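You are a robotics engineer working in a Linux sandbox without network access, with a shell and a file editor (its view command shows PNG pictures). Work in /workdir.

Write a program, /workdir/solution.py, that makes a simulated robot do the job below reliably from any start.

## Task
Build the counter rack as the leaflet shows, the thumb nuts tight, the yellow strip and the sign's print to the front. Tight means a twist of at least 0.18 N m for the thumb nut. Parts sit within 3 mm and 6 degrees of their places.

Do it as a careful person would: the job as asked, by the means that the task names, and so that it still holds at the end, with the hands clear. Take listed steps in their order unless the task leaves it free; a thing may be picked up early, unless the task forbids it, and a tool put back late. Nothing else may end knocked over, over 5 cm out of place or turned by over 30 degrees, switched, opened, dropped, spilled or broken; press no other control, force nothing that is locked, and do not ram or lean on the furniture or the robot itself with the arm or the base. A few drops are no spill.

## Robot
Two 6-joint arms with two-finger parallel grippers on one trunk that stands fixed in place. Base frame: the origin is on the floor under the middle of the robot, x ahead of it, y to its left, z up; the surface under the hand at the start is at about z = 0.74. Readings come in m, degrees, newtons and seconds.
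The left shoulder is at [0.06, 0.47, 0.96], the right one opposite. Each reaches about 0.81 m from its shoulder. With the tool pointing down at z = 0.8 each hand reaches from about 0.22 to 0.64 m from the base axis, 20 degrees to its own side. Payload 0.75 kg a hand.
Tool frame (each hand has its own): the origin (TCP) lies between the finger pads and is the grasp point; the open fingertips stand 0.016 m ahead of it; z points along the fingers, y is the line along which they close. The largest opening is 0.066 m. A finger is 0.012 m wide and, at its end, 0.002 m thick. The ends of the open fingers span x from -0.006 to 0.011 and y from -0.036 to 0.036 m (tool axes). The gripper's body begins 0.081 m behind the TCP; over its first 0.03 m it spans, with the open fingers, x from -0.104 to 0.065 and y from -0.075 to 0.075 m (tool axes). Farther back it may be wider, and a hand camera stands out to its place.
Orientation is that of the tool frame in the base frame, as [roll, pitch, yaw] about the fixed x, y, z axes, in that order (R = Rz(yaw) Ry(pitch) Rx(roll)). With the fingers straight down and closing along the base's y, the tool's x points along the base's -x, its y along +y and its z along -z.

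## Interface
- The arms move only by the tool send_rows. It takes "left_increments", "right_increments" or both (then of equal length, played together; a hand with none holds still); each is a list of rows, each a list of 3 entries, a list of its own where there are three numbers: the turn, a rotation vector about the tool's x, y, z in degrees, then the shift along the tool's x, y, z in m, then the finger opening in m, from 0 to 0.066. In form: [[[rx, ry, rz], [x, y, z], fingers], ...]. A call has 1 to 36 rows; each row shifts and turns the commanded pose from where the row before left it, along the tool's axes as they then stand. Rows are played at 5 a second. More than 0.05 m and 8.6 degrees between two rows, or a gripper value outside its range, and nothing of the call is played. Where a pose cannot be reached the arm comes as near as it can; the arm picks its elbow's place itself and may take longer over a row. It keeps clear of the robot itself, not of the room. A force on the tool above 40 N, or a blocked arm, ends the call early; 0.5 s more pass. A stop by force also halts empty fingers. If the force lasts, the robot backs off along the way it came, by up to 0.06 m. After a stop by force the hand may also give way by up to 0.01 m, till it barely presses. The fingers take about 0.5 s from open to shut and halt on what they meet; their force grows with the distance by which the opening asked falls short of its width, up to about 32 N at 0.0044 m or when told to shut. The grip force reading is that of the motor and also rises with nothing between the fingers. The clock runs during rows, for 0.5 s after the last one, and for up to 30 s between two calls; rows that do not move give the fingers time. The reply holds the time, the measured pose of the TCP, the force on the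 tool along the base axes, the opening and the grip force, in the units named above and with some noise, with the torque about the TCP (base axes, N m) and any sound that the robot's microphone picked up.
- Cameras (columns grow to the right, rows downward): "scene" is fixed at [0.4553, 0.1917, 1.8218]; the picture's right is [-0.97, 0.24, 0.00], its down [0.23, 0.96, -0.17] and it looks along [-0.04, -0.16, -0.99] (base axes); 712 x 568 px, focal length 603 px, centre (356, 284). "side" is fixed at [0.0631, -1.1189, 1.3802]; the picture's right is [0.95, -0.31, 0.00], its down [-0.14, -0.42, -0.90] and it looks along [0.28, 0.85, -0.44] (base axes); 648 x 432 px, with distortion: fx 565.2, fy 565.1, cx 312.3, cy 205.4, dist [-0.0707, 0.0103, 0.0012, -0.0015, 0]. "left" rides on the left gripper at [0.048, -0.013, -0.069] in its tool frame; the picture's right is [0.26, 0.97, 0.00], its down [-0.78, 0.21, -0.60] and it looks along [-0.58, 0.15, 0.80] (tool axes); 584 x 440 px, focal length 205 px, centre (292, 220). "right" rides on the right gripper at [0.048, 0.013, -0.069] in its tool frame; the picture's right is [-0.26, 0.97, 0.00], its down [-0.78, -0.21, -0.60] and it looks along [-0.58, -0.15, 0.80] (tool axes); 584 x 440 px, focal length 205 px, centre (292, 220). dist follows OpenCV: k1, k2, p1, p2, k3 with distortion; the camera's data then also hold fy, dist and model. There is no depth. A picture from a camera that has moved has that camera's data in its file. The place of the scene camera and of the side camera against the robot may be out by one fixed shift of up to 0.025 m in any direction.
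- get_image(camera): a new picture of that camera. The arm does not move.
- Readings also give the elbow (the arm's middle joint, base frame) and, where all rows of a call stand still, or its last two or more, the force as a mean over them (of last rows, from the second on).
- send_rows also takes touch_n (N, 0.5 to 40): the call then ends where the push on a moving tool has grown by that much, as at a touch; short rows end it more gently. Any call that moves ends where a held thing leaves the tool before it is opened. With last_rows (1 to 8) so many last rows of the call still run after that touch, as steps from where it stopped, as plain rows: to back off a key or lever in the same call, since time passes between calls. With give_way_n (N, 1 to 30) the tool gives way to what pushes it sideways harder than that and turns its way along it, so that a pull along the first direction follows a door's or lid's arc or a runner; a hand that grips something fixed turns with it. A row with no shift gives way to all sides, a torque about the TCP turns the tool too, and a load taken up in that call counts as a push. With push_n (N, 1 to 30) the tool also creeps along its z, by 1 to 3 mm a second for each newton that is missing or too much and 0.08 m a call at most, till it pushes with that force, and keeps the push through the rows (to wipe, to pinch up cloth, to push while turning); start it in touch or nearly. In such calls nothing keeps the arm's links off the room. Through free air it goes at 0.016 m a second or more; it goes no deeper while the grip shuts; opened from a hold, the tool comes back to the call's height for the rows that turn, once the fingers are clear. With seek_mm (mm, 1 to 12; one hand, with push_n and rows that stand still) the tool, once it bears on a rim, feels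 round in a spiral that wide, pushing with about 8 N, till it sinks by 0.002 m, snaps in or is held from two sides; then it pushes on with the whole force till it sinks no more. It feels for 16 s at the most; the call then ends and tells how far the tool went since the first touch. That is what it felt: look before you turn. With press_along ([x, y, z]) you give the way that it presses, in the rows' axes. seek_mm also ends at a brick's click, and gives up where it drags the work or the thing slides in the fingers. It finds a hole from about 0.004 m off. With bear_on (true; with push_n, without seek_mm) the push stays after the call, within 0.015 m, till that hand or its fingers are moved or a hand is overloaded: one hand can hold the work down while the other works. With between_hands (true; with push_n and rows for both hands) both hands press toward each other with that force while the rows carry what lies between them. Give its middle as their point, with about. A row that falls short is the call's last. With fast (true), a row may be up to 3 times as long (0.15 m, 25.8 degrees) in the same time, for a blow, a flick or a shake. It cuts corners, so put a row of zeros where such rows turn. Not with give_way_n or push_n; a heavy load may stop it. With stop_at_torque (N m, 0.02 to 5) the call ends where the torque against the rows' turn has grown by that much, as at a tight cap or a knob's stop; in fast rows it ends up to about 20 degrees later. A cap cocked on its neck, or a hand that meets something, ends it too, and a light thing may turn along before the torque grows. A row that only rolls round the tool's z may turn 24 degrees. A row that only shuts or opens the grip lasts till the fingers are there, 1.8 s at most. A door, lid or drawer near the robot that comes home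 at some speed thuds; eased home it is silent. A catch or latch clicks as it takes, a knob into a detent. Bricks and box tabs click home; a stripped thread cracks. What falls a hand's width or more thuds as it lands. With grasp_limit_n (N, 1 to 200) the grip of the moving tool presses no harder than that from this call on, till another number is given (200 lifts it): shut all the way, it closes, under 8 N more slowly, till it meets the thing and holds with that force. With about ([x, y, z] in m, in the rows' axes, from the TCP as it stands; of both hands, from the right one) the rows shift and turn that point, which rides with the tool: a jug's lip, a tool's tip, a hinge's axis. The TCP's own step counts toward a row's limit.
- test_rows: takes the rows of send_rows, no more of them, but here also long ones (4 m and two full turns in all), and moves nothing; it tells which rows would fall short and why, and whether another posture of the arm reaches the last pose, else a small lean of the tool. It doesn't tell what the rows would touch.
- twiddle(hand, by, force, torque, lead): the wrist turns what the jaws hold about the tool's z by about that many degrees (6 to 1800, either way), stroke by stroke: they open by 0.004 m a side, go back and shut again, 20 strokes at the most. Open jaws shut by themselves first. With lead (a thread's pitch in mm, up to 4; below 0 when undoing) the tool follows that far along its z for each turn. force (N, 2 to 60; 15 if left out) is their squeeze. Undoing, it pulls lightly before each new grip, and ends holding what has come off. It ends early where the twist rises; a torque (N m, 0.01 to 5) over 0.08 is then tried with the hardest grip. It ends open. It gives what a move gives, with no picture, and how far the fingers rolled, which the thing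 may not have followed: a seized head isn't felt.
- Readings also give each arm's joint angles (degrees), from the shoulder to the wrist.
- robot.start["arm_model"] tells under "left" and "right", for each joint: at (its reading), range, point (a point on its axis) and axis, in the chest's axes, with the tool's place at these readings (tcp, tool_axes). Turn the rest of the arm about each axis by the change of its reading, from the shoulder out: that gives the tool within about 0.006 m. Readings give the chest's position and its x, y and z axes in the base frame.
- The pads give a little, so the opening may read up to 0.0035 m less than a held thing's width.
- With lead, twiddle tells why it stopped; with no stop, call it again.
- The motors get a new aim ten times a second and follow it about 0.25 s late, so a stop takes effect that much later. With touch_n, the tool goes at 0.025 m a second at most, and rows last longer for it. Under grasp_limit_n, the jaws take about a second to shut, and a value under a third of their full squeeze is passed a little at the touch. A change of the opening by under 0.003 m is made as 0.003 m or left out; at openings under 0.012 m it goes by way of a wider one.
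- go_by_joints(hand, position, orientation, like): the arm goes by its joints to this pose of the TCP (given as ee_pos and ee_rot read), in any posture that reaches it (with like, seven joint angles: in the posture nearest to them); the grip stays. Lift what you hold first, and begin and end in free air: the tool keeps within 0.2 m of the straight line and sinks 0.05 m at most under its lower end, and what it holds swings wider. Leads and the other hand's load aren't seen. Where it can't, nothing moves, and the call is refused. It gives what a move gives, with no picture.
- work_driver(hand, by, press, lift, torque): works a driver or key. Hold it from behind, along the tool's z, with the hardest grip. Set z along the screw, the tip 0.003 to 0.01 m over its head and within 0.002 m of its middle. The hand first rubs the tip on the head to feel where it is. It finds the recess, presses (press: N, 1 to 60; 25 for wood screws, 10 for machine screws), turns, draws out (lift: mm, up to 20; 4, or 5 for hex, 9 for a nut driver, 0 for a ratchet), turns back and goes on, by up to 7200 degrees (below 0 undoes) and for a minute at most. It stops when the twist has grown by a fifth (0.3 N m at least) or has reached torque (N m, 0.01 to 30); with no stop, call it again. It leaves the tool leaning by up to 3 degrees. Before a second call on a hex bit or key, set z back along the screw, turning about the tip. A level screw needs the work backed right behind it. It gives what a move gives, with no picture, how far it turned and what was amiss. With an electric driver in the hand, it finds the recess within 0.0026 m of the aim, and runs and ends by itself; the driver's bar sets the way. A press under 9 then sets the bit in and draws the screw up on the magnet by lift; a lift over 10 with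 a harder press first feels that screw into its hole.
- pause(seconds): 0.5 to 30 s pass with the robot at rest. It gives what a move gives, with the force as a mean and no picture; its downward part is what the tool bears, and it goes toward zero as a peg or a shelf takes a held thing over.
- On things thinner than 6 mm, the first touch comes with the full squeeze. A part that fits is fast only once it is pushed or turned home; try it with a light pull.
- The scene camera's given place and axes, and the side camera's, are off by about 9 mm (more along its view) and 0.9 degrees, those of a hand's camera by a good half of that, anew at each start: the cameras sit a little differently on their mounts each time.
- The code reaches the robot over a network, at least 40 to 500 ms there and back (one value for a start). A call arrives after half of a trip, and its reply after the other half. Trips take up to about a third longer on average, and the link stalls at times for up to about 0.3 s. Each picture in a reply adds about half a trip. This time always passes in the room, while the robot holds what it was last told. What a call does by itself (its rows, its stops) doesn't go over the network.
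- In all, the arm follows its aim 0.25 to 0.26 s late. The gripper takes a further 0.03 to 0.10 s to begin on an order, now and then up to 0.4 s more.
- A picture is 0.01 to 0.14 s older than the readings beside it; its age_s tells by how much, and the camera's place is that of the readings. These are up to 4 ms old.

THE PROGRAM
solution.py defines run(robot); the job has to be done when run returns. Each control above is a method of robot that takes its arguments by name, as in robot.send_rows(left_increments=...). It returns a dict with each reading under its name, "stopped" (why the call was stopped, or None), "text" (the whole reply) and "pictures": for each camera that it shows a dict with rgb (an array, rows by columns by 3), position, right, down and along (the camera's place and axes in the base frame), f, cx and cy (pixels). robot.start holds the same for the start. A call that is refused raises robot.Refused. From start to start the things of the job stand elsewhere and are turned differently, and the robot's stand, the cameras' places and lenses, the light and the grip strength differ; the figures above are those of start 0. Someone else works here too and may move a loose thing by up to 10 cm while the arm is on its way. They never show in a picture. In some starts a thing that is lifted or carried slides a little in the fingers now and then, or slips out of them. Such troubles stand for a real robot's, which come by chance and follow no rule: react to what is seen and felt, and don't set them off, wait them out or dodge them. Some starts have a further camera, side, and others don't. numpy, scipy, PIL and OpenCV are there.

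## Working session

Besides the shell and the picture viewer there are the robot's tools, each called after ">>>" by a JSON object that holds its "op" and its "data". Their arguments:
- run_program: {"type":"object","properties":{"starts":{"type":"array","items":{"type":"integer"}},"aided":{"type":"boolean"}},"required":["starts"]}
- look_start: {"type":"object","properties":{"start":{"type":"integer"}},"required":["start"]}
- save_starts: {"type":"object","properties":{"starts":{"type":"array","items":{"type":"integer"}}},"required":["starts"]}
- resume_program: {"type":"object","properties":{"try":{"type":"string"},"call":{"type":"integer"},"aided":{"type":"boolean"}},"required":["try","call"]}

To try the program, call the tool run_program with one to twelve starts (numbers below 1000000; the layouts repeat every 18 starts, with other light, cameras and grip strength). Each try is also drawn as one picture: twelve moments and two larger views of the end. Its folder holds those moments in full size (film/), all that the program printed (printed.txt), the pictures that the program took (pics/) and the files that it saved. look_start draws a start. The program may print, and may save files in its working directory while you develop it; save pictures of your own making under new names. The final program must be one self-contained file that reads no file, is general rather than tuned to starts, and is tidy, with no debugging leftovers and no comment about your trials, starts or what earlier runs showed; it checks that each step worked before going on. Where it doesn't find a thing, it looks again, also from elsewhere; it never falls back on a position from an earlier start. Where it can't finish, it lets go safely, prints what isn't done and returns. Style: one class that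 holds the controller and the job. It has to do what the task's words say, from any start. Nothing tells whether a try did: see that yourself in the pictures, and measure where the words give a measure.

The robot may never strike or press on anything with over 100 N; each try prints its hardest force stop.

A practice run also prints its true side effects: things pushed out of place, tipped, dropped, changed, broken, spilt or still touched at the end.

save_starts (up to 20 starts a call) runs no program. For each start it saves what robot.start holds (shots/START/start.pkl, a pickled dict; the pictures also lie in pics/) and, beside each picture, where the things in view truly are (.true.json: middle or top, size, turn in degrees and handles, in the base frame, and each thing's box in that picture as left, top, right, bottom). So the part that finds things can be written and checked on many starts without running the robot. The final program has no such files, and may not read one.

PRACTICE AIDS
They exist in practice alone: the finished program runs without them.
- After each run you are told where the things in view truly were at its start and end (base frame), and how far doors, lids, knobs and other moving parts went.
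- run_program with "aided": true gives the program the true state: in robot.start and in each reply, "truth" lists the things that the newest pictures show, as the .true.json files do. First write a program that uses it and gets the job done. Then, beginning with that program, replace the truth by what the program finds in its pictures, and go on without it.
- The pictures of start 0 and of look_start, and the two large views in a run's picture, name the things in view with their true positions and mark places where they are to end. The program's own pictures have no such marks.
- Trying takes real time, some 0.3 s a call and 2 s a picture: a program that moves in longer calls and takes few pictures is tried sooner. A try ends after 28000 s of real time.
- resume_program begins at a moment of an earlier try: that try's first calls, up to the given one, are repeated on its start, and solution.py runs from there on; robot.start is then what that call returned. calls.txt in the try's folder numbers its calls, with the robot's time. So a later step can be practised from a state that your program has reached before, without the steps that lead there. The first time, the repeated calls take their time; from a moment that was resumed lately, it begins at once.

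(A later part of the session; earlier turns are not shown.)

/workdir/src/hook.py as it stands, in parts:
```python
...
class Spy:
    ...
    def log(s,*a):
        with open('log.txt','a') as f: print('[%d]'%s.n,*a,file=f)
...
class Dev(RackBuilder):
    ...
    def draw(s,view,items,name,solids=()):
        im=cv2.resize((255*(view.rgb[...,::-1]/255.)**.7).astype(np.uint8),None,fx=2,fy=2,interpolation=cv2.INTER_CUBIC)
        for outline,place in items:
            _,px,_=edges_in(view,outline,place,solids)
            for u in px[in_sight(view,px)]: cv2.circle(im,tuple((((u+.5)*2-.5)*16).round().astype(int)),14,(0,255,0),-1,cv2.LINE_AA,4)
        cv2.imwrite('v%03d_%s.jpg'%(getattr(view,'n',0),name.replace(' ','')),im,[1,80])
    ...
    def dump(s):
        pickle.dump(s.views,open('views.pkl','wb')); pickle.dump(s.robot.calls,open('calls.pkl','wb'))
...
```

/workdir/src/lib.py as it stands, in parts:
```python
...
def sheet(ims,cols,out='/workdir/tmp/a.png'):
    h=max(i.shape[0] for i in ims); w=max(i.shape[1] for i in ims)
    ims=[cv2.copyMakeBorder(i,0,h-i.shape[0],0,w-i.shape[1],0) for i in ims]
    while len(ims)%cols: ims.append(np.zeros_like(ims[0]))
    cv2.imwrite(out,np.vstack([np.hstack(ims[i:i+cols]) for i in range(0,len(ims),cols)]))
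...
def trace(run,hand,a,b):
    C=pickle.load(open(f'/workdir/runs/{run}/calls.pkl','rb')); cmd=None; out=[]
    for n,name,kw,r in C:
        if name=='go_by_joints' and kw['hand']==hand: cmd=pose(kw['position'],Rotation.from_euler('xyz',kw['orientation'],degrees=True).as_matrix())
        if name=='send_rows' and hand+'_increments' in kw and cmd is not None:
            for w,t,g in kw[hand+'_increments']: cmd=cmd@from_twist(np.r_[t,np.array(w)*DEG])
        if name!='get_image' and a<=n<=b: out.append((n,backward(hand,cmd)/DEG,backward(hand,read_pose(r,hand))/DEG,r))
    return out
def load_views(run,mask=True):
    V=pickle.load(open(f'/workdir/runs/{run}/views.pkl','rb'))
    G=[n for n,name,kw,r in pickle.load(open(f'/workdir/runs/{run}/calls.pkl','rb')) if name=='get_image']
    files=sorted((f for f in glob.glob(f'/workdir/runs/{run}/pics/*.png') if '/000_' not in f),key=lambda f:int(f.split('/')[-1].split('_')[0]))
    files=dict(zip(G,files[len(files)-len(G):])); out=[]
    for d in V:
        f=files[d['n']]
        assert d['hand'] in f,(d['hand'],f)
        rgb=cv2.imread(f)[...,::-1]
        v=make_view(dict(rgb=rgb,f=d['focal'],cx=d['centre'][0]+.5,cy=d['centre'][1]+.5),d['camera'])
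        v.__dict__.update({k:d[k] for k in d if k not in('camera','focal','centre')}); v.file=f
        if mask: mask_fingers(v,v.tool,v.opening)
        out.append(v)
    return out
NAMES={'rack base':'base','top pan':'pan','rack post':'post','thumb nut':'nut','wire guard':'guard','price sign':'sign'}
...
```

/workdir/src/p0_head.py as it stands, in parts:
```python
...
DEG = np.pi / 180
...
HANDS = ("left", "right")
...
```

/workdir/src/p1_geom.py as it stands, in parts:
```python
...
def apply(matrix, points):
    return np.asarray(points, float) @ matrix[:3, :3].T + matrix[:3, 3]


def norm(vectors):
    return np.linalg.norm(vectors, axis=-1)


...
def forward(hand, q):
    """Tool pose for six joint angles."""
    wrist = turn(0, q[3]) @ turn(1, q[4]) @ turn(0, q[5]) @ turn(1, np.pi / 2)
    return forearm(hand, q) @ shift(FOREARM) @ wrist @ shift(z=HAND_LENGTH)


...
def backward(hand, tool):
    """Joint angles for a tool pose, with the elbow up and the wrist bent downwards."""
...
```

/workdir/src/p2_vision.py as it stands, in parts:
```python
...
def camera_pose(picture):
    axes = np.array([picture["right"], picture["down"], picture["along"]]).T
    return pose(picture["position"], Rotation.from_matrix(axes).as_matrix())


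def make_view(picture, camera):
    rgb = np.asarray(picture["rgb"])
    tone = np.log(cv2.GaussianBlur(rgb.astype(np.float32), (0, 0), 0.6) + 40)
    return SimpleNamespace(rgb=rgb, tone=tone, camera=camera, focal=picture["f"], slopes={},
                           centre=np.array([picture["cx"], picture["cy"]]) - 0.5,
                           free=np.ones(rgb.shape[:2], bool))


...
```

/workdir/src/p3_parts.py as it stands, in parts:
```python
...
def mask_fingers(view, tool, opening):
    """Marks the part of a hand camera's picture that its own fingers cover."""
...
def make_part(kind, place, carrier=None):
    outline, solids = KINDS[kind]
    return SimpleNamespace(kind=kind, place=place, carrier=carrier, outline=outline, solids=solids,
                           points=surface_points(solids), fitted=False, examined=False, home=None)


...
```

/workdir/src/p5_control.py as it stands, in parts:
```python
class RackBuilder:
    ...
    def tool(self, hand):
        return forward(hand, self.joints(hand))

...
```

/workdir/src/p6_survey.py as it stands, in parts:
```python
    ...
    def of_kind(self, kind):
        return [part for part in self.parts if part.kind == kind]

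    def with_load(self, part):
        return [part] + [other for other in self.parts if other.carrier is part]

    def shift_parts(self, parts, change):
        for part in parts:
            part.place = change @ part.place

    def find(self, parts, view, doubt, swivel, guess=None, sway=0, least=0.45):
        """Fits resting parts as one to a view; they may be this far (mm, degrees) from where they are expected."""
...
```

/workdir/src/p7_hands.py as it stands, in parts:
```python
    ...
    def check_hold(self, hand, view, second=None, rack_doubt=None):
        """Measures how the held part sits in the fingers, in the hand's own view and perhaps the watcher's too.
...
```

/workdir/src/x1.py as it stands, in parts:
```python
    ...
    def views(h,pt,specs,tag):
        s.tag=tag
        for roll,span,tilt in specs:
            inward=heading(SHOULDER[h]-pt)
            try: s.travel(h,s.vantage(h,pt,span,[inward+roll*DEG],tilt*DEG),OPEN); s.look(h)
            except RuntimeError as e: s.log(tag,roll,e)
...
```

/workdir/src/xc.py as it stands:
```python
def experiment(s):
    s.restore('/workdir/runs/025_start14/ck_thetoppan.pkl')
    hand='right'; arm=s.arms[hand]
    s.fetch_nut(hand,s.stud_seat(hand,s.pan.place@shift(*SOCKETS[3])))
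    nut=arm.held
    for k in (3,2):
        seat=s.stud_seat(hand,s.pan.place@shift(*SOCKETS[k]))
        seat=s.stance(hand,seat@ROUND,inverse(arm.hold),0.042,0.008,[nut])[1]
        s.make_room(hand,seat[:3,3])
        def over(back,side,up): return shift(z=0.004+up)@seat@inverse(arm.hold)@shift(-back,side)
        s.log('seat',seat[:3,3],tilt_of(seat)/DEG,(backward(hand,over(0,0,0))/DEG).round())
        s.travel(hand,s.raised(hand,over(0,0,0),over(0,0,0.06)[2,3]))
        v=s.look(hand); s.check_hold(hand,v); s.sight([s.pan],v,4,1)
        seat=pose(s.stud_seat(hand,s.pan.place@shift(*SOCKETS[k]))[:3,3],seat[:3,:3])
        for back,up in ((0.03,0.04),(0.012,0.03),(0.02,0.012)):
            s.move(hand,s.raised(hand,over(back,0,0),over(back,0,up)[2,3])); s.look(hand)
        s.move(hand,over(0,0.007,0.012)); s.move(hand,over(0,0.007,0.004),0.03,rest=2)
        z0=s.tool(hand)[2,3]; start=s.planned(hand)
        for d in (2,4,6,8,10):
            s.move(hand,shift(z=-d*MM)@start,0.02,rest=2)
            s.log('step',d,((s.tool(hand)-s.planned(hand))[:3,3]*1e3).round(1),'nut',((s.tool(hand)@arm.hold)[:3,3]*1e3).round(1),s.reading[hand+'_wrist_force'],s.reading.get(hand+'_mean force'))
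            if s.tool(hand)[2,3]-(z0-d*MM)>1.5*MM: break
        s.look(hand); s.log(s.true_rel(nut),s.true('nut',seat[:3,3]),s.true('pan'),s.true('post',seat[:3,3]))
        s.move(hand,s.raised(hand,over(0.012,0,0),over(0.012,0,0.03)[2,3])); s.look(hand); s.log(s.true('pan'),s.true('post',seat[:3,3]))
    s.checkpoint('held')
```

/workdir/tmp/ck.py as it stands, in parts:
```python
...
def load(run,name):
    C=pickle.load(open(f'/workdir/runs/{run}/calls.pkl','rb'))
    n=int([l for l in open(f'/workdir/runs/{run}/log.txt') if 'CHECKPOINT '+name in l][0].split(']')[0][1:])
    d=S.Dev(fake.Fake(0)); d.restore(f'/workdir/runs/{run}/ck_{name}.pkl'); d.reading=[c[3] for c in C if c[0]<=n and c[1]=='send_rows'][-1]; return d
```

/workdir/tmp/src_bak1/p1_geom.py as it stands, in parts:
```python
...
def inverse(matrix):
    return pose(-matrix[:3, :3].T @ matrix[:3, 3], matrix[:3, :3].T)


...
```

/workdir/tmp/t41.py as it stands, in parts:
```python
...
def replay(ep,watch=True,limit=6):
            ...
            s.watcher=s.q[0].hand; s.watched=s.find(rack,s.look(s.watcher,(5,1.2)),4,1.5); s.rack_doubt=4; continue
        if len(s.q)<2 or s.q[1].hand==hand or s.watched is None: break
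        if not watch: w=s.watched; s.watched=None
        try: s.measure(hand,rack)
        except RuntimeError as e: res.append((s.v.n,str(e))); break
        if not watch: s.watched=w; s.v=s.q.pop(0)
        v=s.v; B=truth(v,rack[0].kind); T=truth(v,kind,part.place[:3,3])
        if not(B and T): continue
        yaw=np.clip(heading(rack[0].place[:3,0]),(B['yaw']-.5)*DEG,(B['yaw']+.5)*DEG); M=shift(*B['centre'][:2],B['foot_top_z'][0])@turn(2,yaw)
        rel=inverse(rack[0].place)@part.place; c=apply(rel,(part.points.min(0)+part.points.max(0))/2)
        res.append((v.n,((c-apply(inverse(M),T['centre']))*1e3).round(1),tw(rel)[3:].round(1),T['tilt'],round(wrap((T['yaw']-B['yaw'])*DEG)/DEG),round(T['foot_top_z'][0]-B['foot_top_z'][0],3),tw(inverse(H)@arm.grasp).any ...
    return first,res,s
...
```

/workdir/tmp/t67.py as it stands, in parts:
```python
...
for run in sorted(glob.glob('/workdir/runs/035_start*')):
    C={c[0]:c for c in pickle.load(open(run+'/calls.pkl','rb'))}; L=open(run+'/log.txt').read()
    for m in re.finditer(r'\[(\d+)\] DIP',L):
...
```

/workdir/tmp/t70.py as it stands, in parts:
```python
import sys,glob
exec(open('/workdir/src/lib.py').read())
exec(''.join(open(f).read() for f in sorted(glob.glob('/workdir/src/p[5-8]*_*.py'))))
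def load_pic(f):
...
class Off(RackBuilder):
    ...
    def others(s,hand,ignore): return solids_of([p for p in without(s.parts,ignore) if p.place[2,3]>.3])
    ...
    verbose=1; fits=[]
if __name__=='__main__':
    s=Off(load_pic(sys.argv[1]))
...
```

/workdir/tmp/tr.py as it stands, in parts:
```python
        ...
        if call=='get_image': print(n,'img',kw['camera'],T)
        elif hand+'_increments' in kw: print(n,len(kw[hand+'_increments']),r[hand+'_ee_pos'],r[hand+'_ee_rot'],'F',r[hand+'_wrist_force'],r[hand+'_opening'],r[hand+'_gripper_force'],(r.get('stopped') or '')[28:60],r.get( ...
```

```bash
cd /workdir/tmp; cat > t73.py <<'E'
import sys,glob,re
exec(open('/workdir/src/lib.py').read())
exec(''.join(open(f).read() for f in sorted(glob.glob('/workdir/src/p[5-8]*_*.py'))))
def truth(T,kind,near=None):
    T=[t for t in T or [] if NAMES.get(t['name'])==kind]
    if near is not None: T=sorted(T,key=lambda t:norm(np.array(t['centre'][:2])-near[:2]))
    return T[0] if T else None
def dips(run):
    d=f'/workdir/runs/{run}'
    L=[l for l in open(d+'/log.txt') if ' DIP ' in l]
    if not L: return []
    C=pickle.load(open(d+'/calls.pkl','rb')); V=pickle.load(open(d+'/views.pkl','rb'))
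    ck=pickle.load(open(d+'/ck_thetoppan.pkl','rb')); arms=ck['arms']
    G=[n for n,name,kw,r in C if name=='get_image']
    files=sorted((f for f in glob.glob(d+'/pics/*.png') if '/000_' not in f),key=lambda f:int(f.split('/')[-1].split('_')[0]))
    files=dict(zip(G,files[len(files)-len(G):])); C={c[0]:c for c in C}; out=[]
    for l in L:
        n=int(l[1:l.index(']')]); num=lambda s:np.array([float(x) for x in re.findall(r'-?\d+\.?\d*',s)])
        top=num(l[l.index('top'):l.index('rest')]); rest=num(l[l.index('rest'):l.index(' F ')])
        prev=[v for v in V if v['n']<n][-1]; hand=prev['hand']; a=arms[hand]
        pic=json.load(open(files[n].replace('.png','.json')))
        j=backward(hand,camera_pose(pic)@inverse(a.rated_mount)); tool=forward(hand,j+a.offset)
        nxt=[v for v in V if v['n']>n][:1]
        m=max(k for k in C if k<n and C[k][1]=='send_rows')
        out.append(dict(run=run,n=n,hand=hand,top=top,rest=rest,file=files[n],pic=pic,tool=tool,camera=tool@a.mount,prev=prev,prevfile=files[prev['n']],next=nxt[0] if nxt else None,truth=C[n][3]['truth'],reading=C[m][3]))
    return out
if __name__=='__main__':
    D=[]
    for r in sorted(glob.glob('/workdir/runs/03[56]_start*')): D+=dips(os.path.basename(r))
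    pickle.dump(D,open('dips.pkl','wb')); print(len(D))
    last=None; line=''
    for d in D:
        new=last is None or last['run']!=d['run'] or d['n']-last['n']>16
        T=truth(d['truth'],'nut',d['tool'][:3,3]); 
        if new: print(line); line='%s %d %s top %.1f:'%(d['run'][:3]+d['run'][9:],d['n'],d['hand'][0],d['top'][2])
        zt=(T['centre'][2]*1e3-15.25+T['foot_top_z'][0]*1e3+10.5*np.sin(T['tilt']*DEG)+T['foot_top_z'][1]*1e3-30.5-13.3*np.sin(T['tilt']*DEG))/3
        d['zt']=zt
        line+=' | %.1f/%.1f t%d F%.0f'%(d['top'][2]+d['rest'][2]-890,zt-890,T['tilt'],d['reading'][d['hand']+'_wrist_force'][2]); last=d
    print(line); pickle.dump(D,open('dips.pkl','wb'))
E
python3 t73.py | cut -c1-190
```

```text
208

03520 333 l top 893.9: | 2.8/4.1 t0 F15 | -1.2/0.1 t1 F9
03520 425 l top 892.9: | 2.0/4.1 t0 F17 | -2.1/0.1 t1 F16
03520 503 r top 895.1: | 2.3/3.7 t1 F8 | 2.3/4.4 t2 F13 | 1.9/3.7 t1 F8 | 2.1/3.7 t1 F17 | -1.7/0.1 t1 F6
03520 608 r top 892.4: | 1.9/4.1 t0 F12 | 2.1/4.1 t0 F16 | -2.6/0.1 t1 F10
03536 367 l top 893.7: | -4.2/-2.6 t0 F4 | 3.0/4.1 t1 F18 | -1.0/0.1 t1 F14
03536 465 l top 893.3: | 2.4/4.1 t1 F16 | -1.5/0.1 t0 F16
03536 537 r top 894.3: | 2.2/4.1 t1 F10 | -1.7/0.1 t1 F16
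03536 612 r top 891.6: | 1.0/4.1 t1 F16 | -2.9/0.1 t0 F15
03546 379 l top 893.3: | 1.8/4.1 t1 F17 | 1.9/4.1 t1 F16 | -2.2/0.1 t0 F12
03546 484 l top 892.2: | 1.8/3.7 t1 F15 | -1.8/0.1 t1 F13
03546 561 r top 894.0: | 3.2/4.3 t7 F10 | 3.2/4.3 t7 F10 | 0.3/1.3 t6 F5
03546 643 r top 893.6: | 3.5/3.7 t2 F18 | -0.4/0.1 t1 F11
03557 318 l top 893.4: | 3.7/4.1 t1 F15 | 3.8/4.1 t1 F16 | 4.0/4.4 t1 F11 | -0.2/0.1 t0 F7
03557 423 l top 893.4: | 4.1/4.1 t1 F16 | 0.1/0.1 t0 F15
03557 492 r top 894.9: | 2.3/3.7 t1 F17 | -1.4/0.1 t0 F13
03557 559 r top 893.6: | 4.2/3.7 t1 F15 | 0.4/0.1 t0 F9
03559 405 l top 893.6: | 3.4/4.1 t1 F12 | 3.0/4.1 t0 F15 | -0.8/0.1 t1 F12
03559 504 l top 895.2: | 3.6/4.1 t0 F12 | -0.7/0.1 t1 F13
03559 579 r top 892.7: | 3.2/4.1 t1 F18 | -1.0/0.1 t1 F17
03559 658 r top 893.2: | 3.0/3.7 t1 F12 | -1.1/0.1 t0 F11
03562 340 l top 893.5: | 2.5/4.1 t1 F10 | -1.5/0.1 t1 F11
03562 428 l top 893.2: | 2.3/4.1 t1 F15 | 2.5/4.1 t1 F18 | -1.6/0.1 t1 F17
03562 512 r top 895.7: | 2.6/4.1 t1 F12 | -1.2/0.1 t1 F12
03562 582 r top 893.0: | 2.7/4.1 t0 F13 | -1.4/0.1 t1 F13
03563 292 l top 894.4: | 3.1/4.1 t1 F16 | -0.8/0.1 t1 F8
03563 379 l top 892.3: | 2.9/4.1 t1 F21 | -1.2/0.1 t1 F17
03563 449 r top 895.0: | 8.2/8.7 t1 F3 | 5.3/5.7 t1 F-2
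03563 523 r top 893.9: | 2.7/3.7 t1 F14 | -1.0/0.1 t1 F15
03567 313 l top 892.6: | 2.0/4.1 t1 F15 | -2.1/0.1 t0 F11
03567 399 l top 892.5: | 1.7/4.1 t0 F14 | 1.9/4.1 t1 F18 | 1.5/4.1 t0 F16 | 1.6/3.7 t1 F17 | 1.8/4.1 t0 F18 | 1.8/4.1 t1 F17 | -2.2/0.1 t0 F15
03567 504 r top 894.6: | 5.3/6.7 t4 F1 | 2.5/4.7 t4 F1
03567 583 r top 893.3: | 2.4/3.7 t1 F16 | -1.6/0.1 t1 F17
03569 317 l top 893.8: | 3.4/4.1 t1 F15 | -0.9/0.1 t1 F14
03569 405 l top 892.6: | 2.9/4.1 t1 F16 | -1.3/0.1 t1 F10
03569 481 r top 894.8: | 1.5/4.1 t1 F15 | -2.7/0.1 t0 F14
03569 555 r top 892.5: | 2.6/4.1 t1 F17 | -1.5/0.1 t1 F13
03571 386 l top 892.5: | 2.4/4.1 t1 F18 | -1.6/0.1 t1 F13
03571 481 l top 892.5: | 2.5/4.4 t1 F18 | -1.6/0.1 t1 F9
03571 560 r top 894.5: | 3.2/4.1 t1 F6 | -0.8/0.1 t1 F8
03571 597 r top 894.1: | 2.0/3.7 t1 F17 | -5.3/0.8 t88 F10 | -6.6/-0.2 t88 F6 | -3.6/2.8 t88 F4
03629 370 l top 894.1: | 1.7/4.1 t1 F14 | 1.5/4.1 t1 F18 | 1.7/0.1 t2 F18 | 5.8/4.4 t2 F21 | 1.4/0.1 t1 F18 | 1.5/0.1 t2 F18 | 5.1/4.3 t5 F19 | 1.2/0.1 t1 F16 | 5.0/4.4 t1 F19
03629 458 l top 893.8: | 1.0/4.1 t1 F16 | 1.3/4.1 t2 F13 | -2.8/0.1 t0 F17
03629 553 l top 892.9: | 1.4/4.1 t0 F16 | -2.9/0.1 t1 F16
03629 621 r top 894.3: | 3.3/4.1 t1 F14 | -0.6/0.1 t1 F16
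03629 690 r top 892.8: | 3.8/4.0 t3 F19 | -0.2/0.1 t1 F10
03644 344 l top 894.0: | 2.8/4.4 t1 F15 | -1.2/0.1 t1 F13
03644 430 l top 893.3: | 2.3/4.1 t1 F15 | -1.8/0.1 t1 F14
03644 499 r top 894.9: | 2.3/3.7 t2 F18 | 2.2/3.7 t2 F17 | -1.6/0.1 t1 F16
03644 577 r top 892.6: | 2.3/4.1 t0 F14 | 2.1/4.1 t1 F16 | -1.4/0.1 t1 F14
03647 354 l top 893.5: | -6.7/-5.3 t1 F5 | -1.0/3.7 t2 F17 | -4.9/0.1 t1 F13
03647 464 l top 894.3: | 2.8/4.1 t0 F14 | -1.3/-0.3 t2 F17
03647 535 r top 893.9: | 1.8/4.1 t1 F9 | -2.0/0.1 t0 F14
03647 610 r top 893.1: | 2.8/3.7 t1 F15 | -1.0/0.1 t1 F17
03650 339 l top 893.7: | 3.5/4.1 t0 F15 | -0.4/0.1 t0 F14
03650 426 l top 893.0: | 2.6/4.1 t1 F18 | -1.3/0.1 t0 F17
03650 493 r top 894.8: | 9.2/10.0 t3 F2 | 7.8/8.7 t3 F3 | 6.6/7.7 t3 F1
03655 356 l top 892.9: | 3.3/3.7 t1 F15 | -0.5/0.1 t1 F16
03655 447 l top 893.7: | 2.1/4.1 t0 F18 | -1.8/0.1 t1 F13
03655 552 r top 894.1: | 2.9/4.1 t1 F13 | 1.6/0.1 t1 F16 | 9.4/4.1 t1 F15 | 5.5/0.1 t1 F15 | 9.1/4.0 t3 F22 | 4.8/-0.3 t1 F27 | 3.4/0.1 t1 F22 | 6.0/3.5 t14 F24 | -1.9/-1.9 t46 F16
03655 703 r top 894.0: | 3.5/4.1 t0 F17 | -0.6/0.1 t1 F8
03655 776 r top 892.8: | 2.7/4.1 t0 F16 | -1.1/0.1 t1 F11
03656 356 l top 893.5: | 2.5/4.1 t1 F16 | -1.4/0.1 t1 F17
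03656 445 l top 893.0: | 2.8/4.4 t1 F17 | -1.5/0.1 t0 F15
03656 515 r top 895.3: | 1.7/4.1 t1 F10 | -1.9/0.1 t1 F12
03656 591 r top 894.0: | 2.3/4.1 t1 F14 | -1.6/0.1 t0 F14
03658 315 l top 893.6: | 2.6/4.1 t0 F14 | -1.6/0.1 t0 F12
03658 408 l top 893.3: | 2.2/4.1 t1 F15 | -1.8/0.1 t1 F14
03658 478 r top 893.8: | 3.1/4.1 t1 F10 | -1.1/0.1 t1 F7
03658 549 r top 893.6: | 1.4/3.7 t1 F17 | -2.4/0.1 t1 F11
03660 362 l top 893.8: | 2.8/4.1 t1 F15 | -0.9/0.1 t0 F8
03660 450 l top 893.5: | 3.3/4.1 t1 F16 | -0.7/0.1 t0 F12
03660 518 r top 895.1: | 3.7/4.0 t3 F10 | -0.5/0.1 t0 F16
03660 589 r top 892.3: | 2.3/4.1 t0 F16 | -1.6/0.1 t1 F10
03661 309 l top 893.1: | 2.7/4.1 t1 F16 | -1.6/0.1 t1 F12
03661 394 l top 892.6: | 2.0/4.1 t1 F16 | -1.9/0.1 t1 F14
03661 466 r top 894.2: | 3.6/4.1 t0 F10 | -0.4/0.1 t0 F11
03661 540 r top 892.8: | 2.4/3.7 t1 F15 | -1.5/0.1 t0 F15
03671 343 l top 893.6: | 2.8/4.1 t0 F15 | 2.9/4.1 t0 F13 | 2.7/4.1 t1 F15 | 2.9/4.1 t0 F15 | -0.9/0.1 t1 F11
03671 467 l top 893.5: | 2.4/4.1 t1 F16 | -1.6/0.1 t1 F15
03671 536 r top 892.7: | 3.0/4.1 t1 F12 | 3.0/4.1 t0 F13 | 2.8/4.1 t0 F14 | 2.9/4.1 t0 F17 | -1.0/0.1 t1 F15
03671 645 r top 892.7: | 3.2/4.1 t1 F15 | 3.4/4.1 t1 F18 | 3.3/4.1 t1 F18 | 3.4/3.7 t1 F16 | -0.5/0.1 t2 F17
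```

```bash
cd /workdir/tmp; cat > t74.py <<'E'
exec(open('t73.py').read().split("if __name__")[0])
D=pickle.load(open('dips.pkl','rb'))
class Off(RackBuilder):
    def __init__(s): s.reserved=[]; s.watched=None
    leaflet=SimpleNamespace(place=np.eye(4))
    def tool(s,hand): return s.tools[hand]
def mk(file,camera,tool,prev):
    v=make_view(dict(rgb=cv2.imread(file)[...,::-1],f=prev['focal'],cx=prev['centre'][0]+.5,cy=prev['centre'][1]+.5),camera)
    v.hand,v.tool,v.opening,v.doubt=prev['hand'],tool,prev['opening'],(1.5,.3); mask_fingers(v,tool,v.opening); return v
def setup(d):
    s=Off(); p=d['prev']; hand=d['hand']; s.tools=dict(p['tools']); s.parts=[make_part(k,x.copy()) for k,x in p['parts']]; s.base,s.pan=s.parts[:2]; s.guard=s.of_kind('guard')[0]
    H=p['hold'][hand][1]; nut=min(s.of_kind('nut'),key=lambda q:norm(q.place[:3,3]-(p['tool']@H)[:3,3]))
    for q in s.parts:
        if q is not nut and q.kind in('guard','post','pan','nut') and norm(apply(inverse(s.base.place),q.place[:3,3])[:2]/[.12,.08])<1.4 and q.place[2,3]>.752: q.carrier=s.base
    s.arms={h:SimpleNamespace(held=None,hold=None) for h in HANDS}; a=s.arms[hand]; a.held,a.hold,a.grasp=nut,H,H
    return s,a,nut
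if __name__=='__main__':
    ims=[]
    for d in D[int(sys.argv[1]):int(sys.argv[2]):int(sys.argv[3])]:
        s,a,nut=setup(d); s.tools[d['hand']]=d['tool']; v=mk(d['file'],d['camera'],d['tool'],d['prev'])
        f=s.find([s.pan],v,3,1); s.check_hold(d['hand'],v)
        rel=inverse(f.place)@nut.place
        print(d['run'],d['n'],f.count,round(f.share,2),(norm(f.doubt[:3])*1e3).round(1),'gap %.1f true %.1f'%(rel[2,3]*1e3-3,d['zt']-884))
        ims.append(draw(v,[(pan_outline,f.place),(nut_outline,nut.place)],sc=1.3,gamma=.7,solids=s.others(d['hand'],[s.pan,nut])))
    sheet(ims[:4],2)
E
python3 t74.py 0 40 3; sed -n 135,283p ../src/p3_parts.py | grep -n "def nut_outline" -A22
```

```text
035_start20 333 69 0.67 [0.2 0.4 0.8] gap 10.0 true 10.1
035_start20 433 206 0.69 [0.1 0.2 0.2] gap 5.4 true 6.1
035_start20 526 84 0.68 [0.2 0.3 0.3] gap 9.6 true 9.7
035_start20 608 210 0.6 [0.2 0.2 0.2] gap 9.7 true 10.1
035_start36 367 77 0.79 [0.2 0.4 0.8] gap 2.3 true 3.4
035_start36 465 207 0.66 [0.2 0.2 0.3] gap 9.3 true 10.1
035_start36 547 141 0.84 [0.1 0.2 0.4] gap 4.6 true 6.1
035_start46 379 84 0.65 [0.3 0.3 0.5] gap 11.8 true 10.1
035_start46 484 239 0.82 [0.2 0.2 0.4] gap 9.1 true 9.7
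035_start46 570 69 0.75 [0.2 0.4 0.7] gap 9.4 true 10.3
035_start46 653 197 0.76 [0.2 0.2 0.2] gap 5.9 true 6.1
035_start57 333 136 0.8 [0.1 0.3 0.3] gap 12.3 true 10.4
035_start57 431 228 0.78 [0.1 0.2 0.1] gap 5.6 true 6.1
035_start57 559 193 0.59 [0.3 0.2 0.4] gap 10.6 true 9.7
57:def nut_outline(eye):
58-    head = drum_outline(NECK_HEIGHT, NUT_HEIGHT, NUT_RADIUS, eye, RED)
59-    neck = drum_outline(0, NECK_HEIGHT, NECK_RADIUS, eye, RED)
60-    beyond = [eye + 2 * (edge[:, :3] - eye) for edge in (head, neck)]
61-    return np.vstack([head[~hidden(beyond[0], eye, NUT_SOLIDS[:1])], neck[~hidden(beyond[1], eye, NUT_SOLIDS[1:])]])
62-
63-
64-def cap(centre, outward, eye, contrast):
65-    """The outline of the round end of a wire."""
66-    towards = unit(eye - centre)
67-    ahead = unit(outward - outward @ towards * towards)
68-    frame = pose(centre, np.array([ahead, np.cross(towards, ahead), towards]).T)
69-    return placed(frame, ring(np.zeros(3), WIRE, contrast, 14)[[-2, -1, 0, 1]])
70-
71-
72-def guard_outline(eye):
73-    edges = [rod((-0.057, 0, GUARD_BAR), (0.057, 0, GUARD_BAR), WIRE, eye, ANY, 3 * MM)]
74-    bar = moved(shift(z=GUARD_BAR) @ turn(1, np.pi / 2), [drum(0, 0, -0.062, 0.062, WIRE + MM)])
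75-    for x, _ in PEGS:
76-        foot = ring((x, 0, 0), WIRE, ANY, 12)
77-        edges += [unhidden([rod((x, 0, 0), (x, 0, GUARD_BAR), WIRE, eye, ANY, 3 * MM), foot[facing(foot, eye)]], eye, bar),
78-                  cap(np.array([x, 0, GUARD_BAR]), np.array([x, 0, 0.06]), eye, ANY)]
79-    return np.vstack(edges)
```

View /workdir/tmp/a.png

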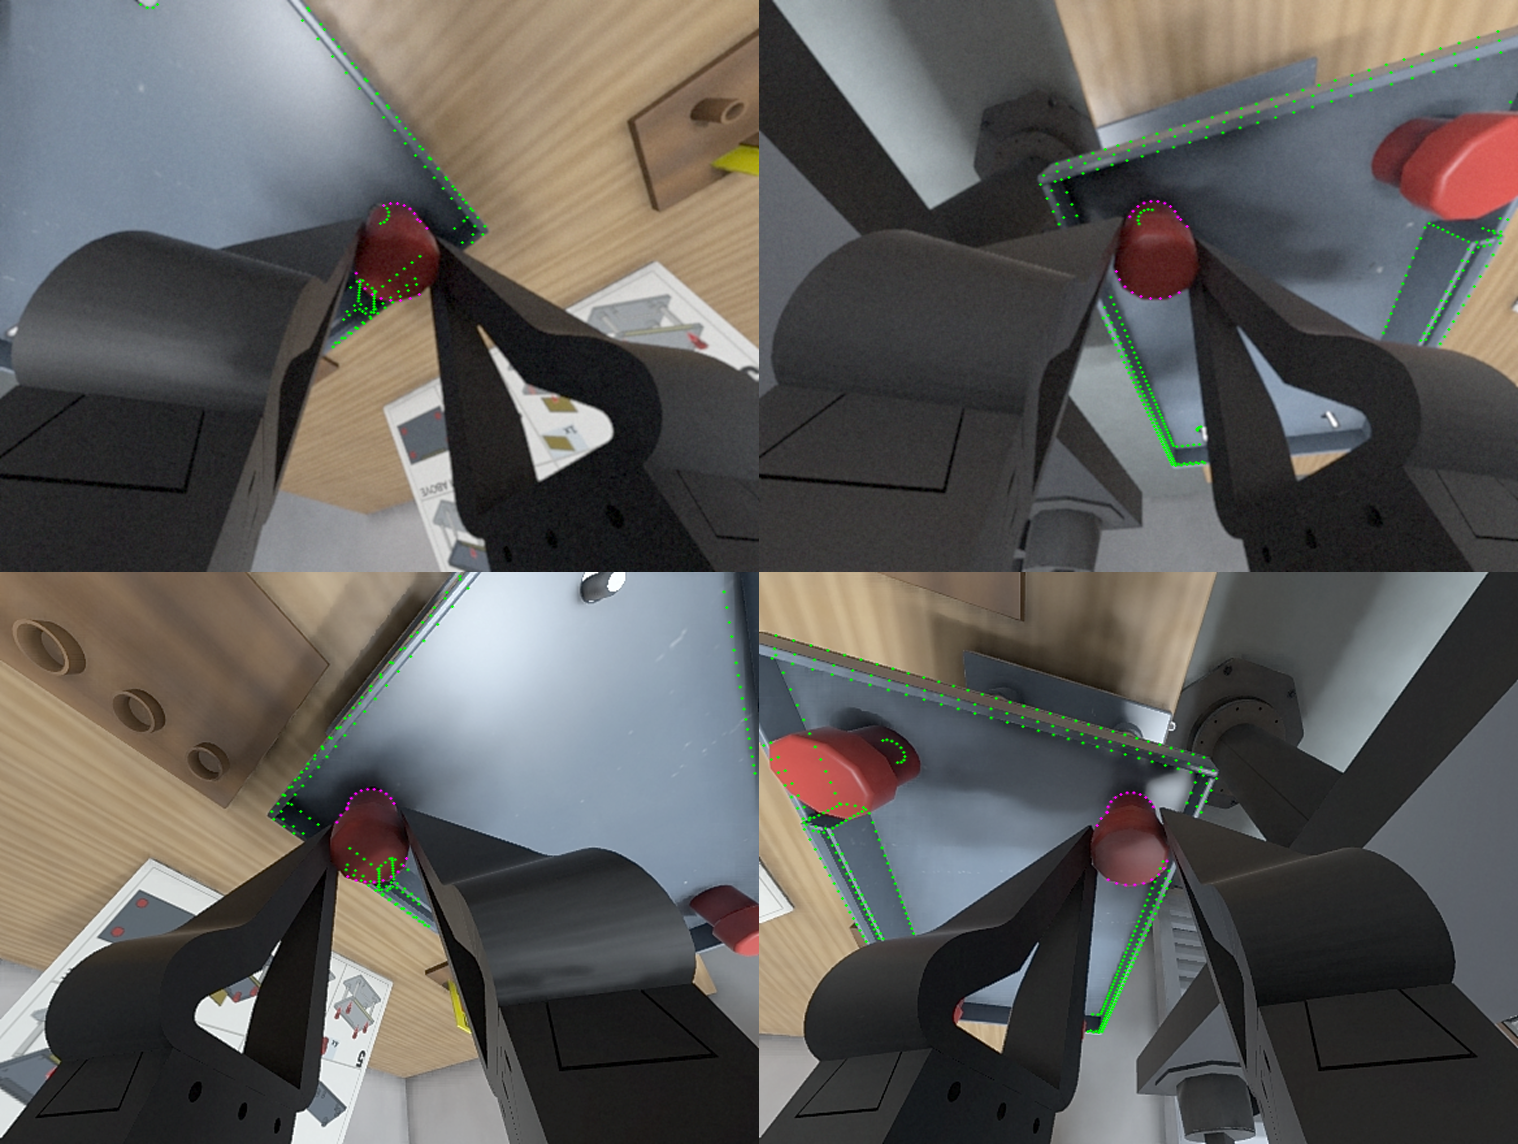

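```bash
cd /workdir/tmp; cat > t75.py <<'E'
exec(open('t74.py').read().split("if __name__")[0])
out=[]
for d in D[int(sys.argv[1])::2]:
    s,a,nut=setup(d); hand=d['hand']; H=a.hold.copy()
    v0=mk(d['prevfile'],d['prev']['camera'],d['prev']['tool'],d['prev'])
    f0=s.find([s.pan],v0,3,1); s.shift_parts(s.with_load(s.base),f0.change)
    s.check_hold(hand,v0); H0=a.hold.copy()
    s.tools[hand]=d['tool']; v=mk(d['file'],d['camera'],d['tool'],d['prev'])
    f=s.find([s.pan],v,1,.5); s.check_hold(hand,v); H1=a.hold.copy()
    gap=(inverse(f.place)@nut.place)[2,3]*1e3-3
    out.append(dict(run=d['run'],n=d['n'],gap=gap,true=d['zt']-884,H=H,H0=H0,H1=H1,pan0=f0.place[2,3],pan=f.place[2,3],tool=d['tool'],share=f.share,sd=norm(f.doubt[2])*1e3))
pickle.dump(out,open('t75_%s.pkl'%sys.argv[1],'wb'))
E
python3 t75.py 0 & python3 t75.py 1; wait; cat > t76.py <<'E'
exec(open('/workdir/src/lib.py').read())
O=sorted(pickle.load(open('t75_0.pkl','rb'))+pickle.load(open('t75_1.pkl','rb')),key=lambda o:(o['run'],o['n']))
e=np.array([o['gap']-o['true'] for o in O]); print(np.percentile(e,[1,5,25,50,75,95,99]).round(1))
for o in O:
    if o['run'] in('036_start29','036_start55','036_start50','036_start47','035_start46') or abs(o['gap']-o['true'])>1.8:
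        print(o['run'],o['n'],'gap %.1f true %.1f'%(o['gap'],o['true']),'hold',(o['H'][:3,3]*1e3).round(1),(o['H0'][:3,3]*1e3).round(1),(o['H1'][:3,3]*1e3).round(1),'pan %.1f %.1f'%(o['pan0']*1e3-881,o['pan']*1e3-881),round(o['share'],2))
E
python3 t76.py
```

```text
Traceback (most recent call last):
Traceback (most recent call last):
  File "/workdir/tmp/t75.py", line 1, in <module>
    exec(open('t74.py').read().split("if __name__")[0])
    ~~~~^^^^^^^^^^^^^^^^^^^^^^^^^^^^^^^^^^^^^^^^^^^^^^^
  File "<string>", line 1
    exec(open('t73.py').read().split("
                                     ^
SyntaxError: unterminated string literal (detected at line 1)
  File "/workdir/tmp/t75.py", line 1, in <module>
    exec(open('t74.py').read().split("if __name__")[0])
    ~~~~^^^^^^^^^^^^^^^^^^^^^^^^^^^^^^^^^^^^^^^^^^^^^^^
  File "<string>", line 1
    exec(open('t73.py').read().split("
                                     ^
SyntaxError: unterminated string literal (detected at line 1)
Traceback (most recent call last):
  File "/workdir/tmp/t76.py", line 2, in <module>
    O=sorted(pickle.load(open('t75_0.pkl','rb'))+pickle.load(open('t75_1.pkl','rb')),key=lambda o:(o['run'],o['n']))
                         ~~~~^^^^^^^^^^^^^^^^^^
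FileNotFoundError: [Errno 2] No such file or directory: 't75_0.pkl'
```

```bash
cd /workdir/tmp; sed -i '1s/.*/exec(open("t74.py").read().rsplit("if __name__",1)[0])/' t75.py; time (python3 t75.py 0 & python3 t75.py 1; wait); python3 t76.py
```

```text
[-6.2 -2.  -1.1 -0.6  0.   2.   3.6]
035_start20 340 gap 9.7 true 6.1 hold [ 1.5  0.1 31.7] [ 1.3  0.  31.8] [ 3.1 -0.3 27.7] pan -1.1 -1.3 0.74
035_start20 526 gap 7.7 true 9.7 hold [ 1.1 -0.  33.3] [ 1.2  0.  33.1] [ 1.9  0.3 32.9] pan 1.0 -0.3 0.79
035_start20 543 gap 4.2 true 6.1 hold [ 1.6 -0.1 33.3] [ 1.9  0.  33. ] [ 2.4  0.6 32.9] pan 0.7 -1.3 0.82
035_start46 379 gap 11.9 true 10.1 hold [-1.2  0.6 32. ] [-1.1  0.8 32. ] [-1.1  0.5 31.9] pan 0.0 -4.7 0.69
035_start46 388 gap 12.0 true 10.1 hold [-1.1  0.8 32. ] [-1.1  0.8 32. ] [-0.8  0.7 31.8] pan 0.6 -4.4 0.72
035_start46 399 gap 4.7 true 6.1 hold [-1.1  0.8 32. ] [-1.1  0.7 32. ] [-1.   0.7 31.7] pan 0.7 0.8 0.69
035_start46 484 gap 9.0 true 9.7 hold [-0.7  0.5 34.2] [-0.7  0.7 34.3] [-0.5  0.7 34. ] pan -1.7 -1.2 0.78
035_start46 493 gap 6.0 true 6.1 hold [-0.5  0.7 34.1] [-0.6  0.8 34.2] [-0.5  0.6 33.9] pan -1.7 -1.9 0.72
035_start46 561 gap 12.3 true 10.3 hold [ 0.6 -0.1 30.9] [ 0.  -0.2 35.2] [ 1.  -0.1 35.6] pan -0.9 -2.2 0.73
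035_start46 570 gap 9.1 true 10.3 hold [-0.7 -0.6 37.3] [-0.1 -0.2 38.1] [ 0.6 -0.2 37.4] pan -0.9 -1.5 0.84
035_start46 578 gap 6.7 true 7.3 hold [-0.1 -0.2 37.3] [-0.  -0.2 37.9] [ 0.6 -0.1 37. ] pan -1.1 -1.8 0.83
035_start46 643 gap 9.8 true 9.7 hold [-0.5 -0.2 32.4] [-1.  -0.5 32.7] [-0.5 -0.3 32.6] pan -0.8 -0.2 0.7
035_start46 653 gap 6.0 true 6.1 hold [-1.  -0.4 32.4] [-1.1 -0.5 32.9] [-0.2 -0.2 32.6] pan -1.0 -0.3 0.74
035_start57 492 gap 7.7 true 9.7 hold [-1.3  0.  33.5] [-1.5 -0.2 33.9] [-0.7 -0.2 33.3] pan 0.7 0.6 0.7
035_start59 421 gap 8.6 true 6.1 hold [ 0.2  0.4 31. ] [ 0.2  0.4 31. ] [ 2.1  0.2 27.3] pan 0.4 0.1 0.85
035_start59 510 gap 4.1 true 6.1 hold [ 0.5  0.5 32.8] [ 0.7  1.1 32.8] [ 0.8  0.2 32.2] pan 0.6 0.8 0.84
035_start62 348 gap 8.5 true 6.1 hold [ 0.  -0.2 31.8] [-0.2 -0.2 31.8] [ 1.  -0.4 28.6] pan -0.5 -0.5 0.79
035_start67 513 gap 8.5 true 10.7 hold [-0.2 -0.4 33.3] [-0.3 -0.4 33.7] [ 0.2 -0.3 33.3] pan -0.4 -1.6 0.87
035_start69 489 gap 4.2 true 6.1 hold [-2.  -0.3 31.6] [-2.1 -0.3 31.7] [-0.4  0.  30.8] pan 1.2 0.2 0.81
035_start71 597 gap 7.9 true 9.7 hold [-0.4 -0.4 32.1] [-0.4 -0.4 32.1] [-0.2 -0.1 32.2] pan 0.3 0.4 0.64
035_start71 608 gap -1.2 true 6.8 hold [-0.4 -0.4 32.1] [ 2.2  1.  31.6] [ 2.2  1.  31.6] pan 1.1 2.1 0.7
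035_start71 615 gap -0.6 true 5.8 hold [ 2.3  1.  32.1] [ 2.3  1.  32.1] [ 2.3  1.  32.1] pan 0.2 0.4 0.97
035_start71 621 gap 2.4 true 8.8 hold [ 2.3  1.  32.1] [ 2.3  1.  32.1] [ 2.3  1.  32.1] pan -0.3 0.4 0.67
036_start29 370 gap 9.1 true 10.1 hold [ 1.5 -0.1 31.2] [ 1.6 -0.1 31.4] [ 1.7 -0.4 31.4] pan 0.5 -1.7 0.81
036_start29 377 gap 11.1 true 10.1 hold [ 1.6 -0.1 31.5] [ 1.5 -0.  31.6] [ 1.8 -0.1 31.5] pan 0.1 -2.8 0.73
036_start29 385 gap 11.0 true 6.1 hold [ 1.7  0.1 31.5] [ 1.6  0.  31.6] [ 3.5 -0.5 32.1] pan -0.5 -4.4 0.62
036_start29 391 gap 7.8 true 10.4 hold [ 1.7  0.  31.5] [ 1.9 -0.  36.7] [ 2.3  0.  36.3] pan -1.2 -1.2 0.83
036_start29 400 gap 5.4 true 6.1 hold [ 1.8 -0.1 31.5] [ 2.7  0.2 36.1] [ 4.  -0.2 35.1] pan -0.5 -1.5 0.82
036_start29 408 gap 5.5 true 6.1 hold [ 2.1  0.  31.5] [ 3.8 -0.2 35. ] [ 5.  -0.8 33.5] pan -0.3 -0.3 0.8
036_start29 414 gap 6.7 true 10.3 hold [ 2.9 -0.2 31.5] [ 4.  -0.3 35.9] [ 4.1 -0.4 35.9] pan -1.0 0.4 0.73
036_start29 420 gap 4.1 true 6.1 hold [ 4.  -0.3 31.5] [ 5.  -0.2 35.4] [ 5.8 -0.6 35.1] pan -0.8 -1.3 0.73
036_start29 427 gap 10.2 true 10.4 hold [ 4.5 -0.2 31.5] [ 6.5 -0.9 32.8] [ 6.9 -0.6 33.1] pan -1.0 -0.5 0.64
036_start29 458 gap 8.8 true 10.1 hold [ 0.1 -0.2 28.8] [ 0.3 -0.1 29. ] [ 0.6 -0.3 28.8] pan -0.8 -2.2 0.86
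036_start29 465 gap 8.3 true 10.1 hold [ 0.2 -0.1 29.2] [ 0.4 -0.  29.2] [ 0.6  0.2 29.2] pan -1.4 -3.0 0.81
036_start29 472 gap 4.3 true 6.1 hold [ 0.4 -0.1 29.2] [ 0.5 -0.2 29.2] [ 1.1 -0.4 29. ] pan -1.8 -2.8 0.82
036_start29 553 gap 8.9 true 10.1 hold [ 0.3 -0.2 34.9] [ 0.1 -0.  35.3] [ 1.2 -0.2 34.8] pan -1.3 -1.1 0.68
036_start29 559 gap 5.0 true 6.1 hold [ 0.2  0.  35.3] [ 0.1  0.1 35.6] [ 1.2  0.  34.9] pan -0.8 -1.0 0.69
036_start29 621 gap 10.8 true 10.1 hold [-0.2  0.2 33.4] [-0.5 -0.3 34. ] [ 0.3 -0.3 33. ] pan 0.4 -1.2 0.68
036_start29 630 gap 6.2 true 6.1 hold [-0.4 -0.3 33.8] [-0.7 -0.7 34.2] [ 0.1 -0.1 33.7] pan 0.3 -1.5 0.72
036_start29 690 gap 9.4 true 10.0 hold [-1.1 -0.6 31.2] [-1.3 -0.9 35.1] [-1.2 -1.3 35.7] pan -1.4 -1.1 0.64
036_start29 700 gap 6.7 true 6.1 hold [-1.1 -0.8 34.3] [-1.2 -0.7 34.4] [-0.6 -1.2 34.3] pan -1.4 -1.1 0.69
036_start44 344 gap 8.4 true 10.4 hold [ 0.3 -0.1 32.9] [ 0.4 -0.2 33.5] [ 0.3  0.2 35.1] pan 1.2 -0.5 0.82
036_start47 354 gap 2.8 true 0.7 hold [ 0.2 -0.1 33.5] [ 0.4  0.2 34.1] [ 0.9 -0.5 31.1] pan 0.9 -0.1 0.62
036_start47 366 gap 7.7 true 9.7 hold [ 0.7  0.3 33.8] [-0.9  0.7 36.8] [-0.5  0.1 36.4] pan -0.6 -2.6 0.74
036_start47 372 gap 9.2 true 6.1 hold [-0.9  0.7 37. ] [-0.6  0.8 36.9] [ 2.4  0.6 31.5] pan -0.1 -2.9 0.64
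036_start47 464 gap 9.0 true 10.1 hold [ 1.3  0.5 34.3] [ 1.3  0.5 34.2] [ 1.6  0.7 34.1] pan 0.2 -0.0 0.67
036_start47 471 gap 9.0 true 5.7 hold [ 1.1  0.2 34.2] [ 1.1  0.3 34.3] [ 3.1  0.1 31.1] pan 0.7 -0.5 0.75
036_start47 535 gap 8.7 true 10.1 hold [ 0.1 -0.2 32.1] [ 0.1 -0.4 32.3] [ 0.9 -0.4 31.8] pan -1.1 -0.9 0.78
036_start47 542 gap 5.3 true 6.1 hold [ 0.  -0.4 32.5] [ 0.2 -0.5 32.6] [ 0.7 -0.  31.8] pan -0.6 -1.8 0.79
036_start47 610 gap 9.2 true 9.7 hold [ 0.3  0.1 33.3] [-0.  -0.3 33.1] [ 0.5 -0.4 33.1] pan -0.9 -0.5 0.61
036_start47 616 gap 5.3 true 6.1 hold [ 0.1 -0.3 32.8] [ 0.  -0.3 32.8] [ 0.5 -0.4 32.8] pan -0.9 -0.8 0.74
036_start50 339 gap 10.9 true 10.1 hold [ 0.2  0.2 33.1] [ 0.2  0.1 33.3] [ 0.4  0.3 33.2] pan -0.5 -1.7 0.78
036_start50 348 gap 6.9 true 6.1 hold [ 0.3  0.2 33.1] [ 0.2  0.1 33.3] [ 0.5  0.2 32.8] pan -0.7 -2.2 0.83
036_start50 426 gap 9.5 true 10.1 hold [ 0.3  0.2 31.8] [ 0.2  0.4 32. ] [ 0.7  0.3 31.7] pan -1.1 -0.5 0.75
036_start50 433 gap 5.8 true 6.1 hold [ 0.2  0.4 32. ] [ 0.2  0.4 32.1] [ 0.9  0.1 31.7] pan -1.6 -0.7 0.82
036_start50 493 gap 14.7 true 16.0 hold [-1.   0.3 32.8] [-1.8  0.2 33.2] [-1.1  0.5 32.7] pan 1.2 1.0 0.74
036_start50 501 gap 13.8 true 14.7 hold [-1.8  0.2 33.1] [-2.   0.1 33.3] [-1.1  0.2 33.1] pan 1.2 -0.6 0.77
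036_start50 509 gap 12.7 true 13.7 hold [-1.8  0.1 33.1] [-2.   0.1 33.3] [-1.   0.2 33.1] pan 0.5 -0.6 0.73
036_start55 356 gap 9.5 true 9.7 hold [-0.7  0.9 34.8] [-0.7  1.2 35.2] [-0.6  1.1 34.8] pan -0.7 1.0 0.7
036_start55 365 gap 9.3 true 6.1 hold [-0.6  1.  34.8] [-0.7  1.3 35. ] [-0.7  1.1 34.4] pan -0.8 -3.3 0.67
036_start55 447 gap 9.0 true 10.1 hold [-1.2  0.9 31.3] [-1.2  1.2 31.3] [-0.5  1.2 31.2] pan -0.6 -0.5 0.7
036_start55 456 gap 5.1 true 6.1 hold [-1.2  1.2 31.5] [-1.3  1.3 31.8] [-0.9  1.1 31.3] pan -0.8 -0.6 0.74
036_start55 552 gap 15.1 true 10.1 hold [-1.7 -0.3 31.9] [-2.2 -0.5 32.6] [ 0.3  0.  27.1] pan 0.1 -1.7 0.71
036_start55 561 gap 7.8 true 6.1 hold [-2.1 -0.5 32.3] [-2.4 -0.6 32.6] [-1.  -0.6 34. ] pan 0.2 -2.3 0.73
036_start55 572 gap 9.9 true 10.1 hold [-2.1 -0.6 32.3] [-2.4 -0.1 39. ] [-1.7 -0.2 38.7] pan 0.1 -1.6 0.73
036_start55 580 gap 5.7 true 6.1 hold [-3.6 -0.4 32.3] [-1.9 -0.3 39.1] [-1.3 -0.5 39.1] pan 0.1 -1.9 0.77
036_start55 588 gap 10.9 true 10.0 hold [-3.3 -0.3 32.3] [-2.2 -0.7 40.2] [ 0.4 -0.5 37.7] pan 0.4 -1.8 0.76
036_start55 596 gap 6.6 true 5.7 hold [-2.9 -0.7 32.3] [-1.2 -0.8 40.4] [ 0.7 -0.6 37.5] pan 0.2 -1.4 0.81
036_start55 605 gap 5.5 true 6.1 hold [-0.9 -0.8 32.3] [-1.4 -1.3 39.7] [ 0.2 -1.1 36.6] pan 0.3 -1.1 0.81
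036_start55 613 gap 11.5 true 9.5 hold [-1.4 -1.  32.3] [-2.5 -1.7 40.3] [ 4.5 -1.  34.2] pan 0.1 -3.0 0.78
036_start55 621 gap 5.3 true 4.1 hold [-2.1 -1.3 32.3] [ 3.5 -0.9 34. ] [ 3.5 -0.9 34. ] pan -0.0 -3.3 0.72
036_start55 703 gap 10.5 true 10.1 hold [ 0.5 -0.2 33. ] [-0.  -0.4 33.4] [ 1.  -0.1 33.3] pan 0.0 -1.6 0.52
036_start55 712 gap 7.1 true 6.1 hold [ 0.  -0.4 33.2] [ 0.4 -0.5 33.9] [ 0.8 -0.3 33.3] pan -0.4 -2.8 0.76
036_start55 776 gap 10.4 true 10.1 hold [-1.  -0.1 33.3] [-1.8 -0.3 33.6] [-0.8 -0.4 33.1] pan -1.3 -1.4 0.58
036_start55 783 gap 6.2 true 6.1 hold [-1.6 -0.2 33.3] [-1.9 -0.3 33.9] [-0.9 -0.3 33.4] pan -1.0 -1.3 0.66
036_start56 356 gap 13.5 true 10.1 hold [ 0.2 -0.2 34.7] [ 0.1 -0.3 34.8] [ 2.2 -0.2 30.3] pan -1.0 -1.4 0.85
036_start60 526 gap 3.8 true 6.1 hold [-1.8 -0.1 33.6] [-2.1 -0.1 33.8] [-2.1 -0.4 33.8] pan 0.2 0.9 0.72
036_start71 363 gap 8.1 true 10.1 hold [-0.9  0.4 31. ] [-0.9  0.3 31. ] [-0.8  0.3 31.1] pan -0.6 0.0 0.75
real	2m22.152s
user	4m31.546s
sys	0m1.433s
```

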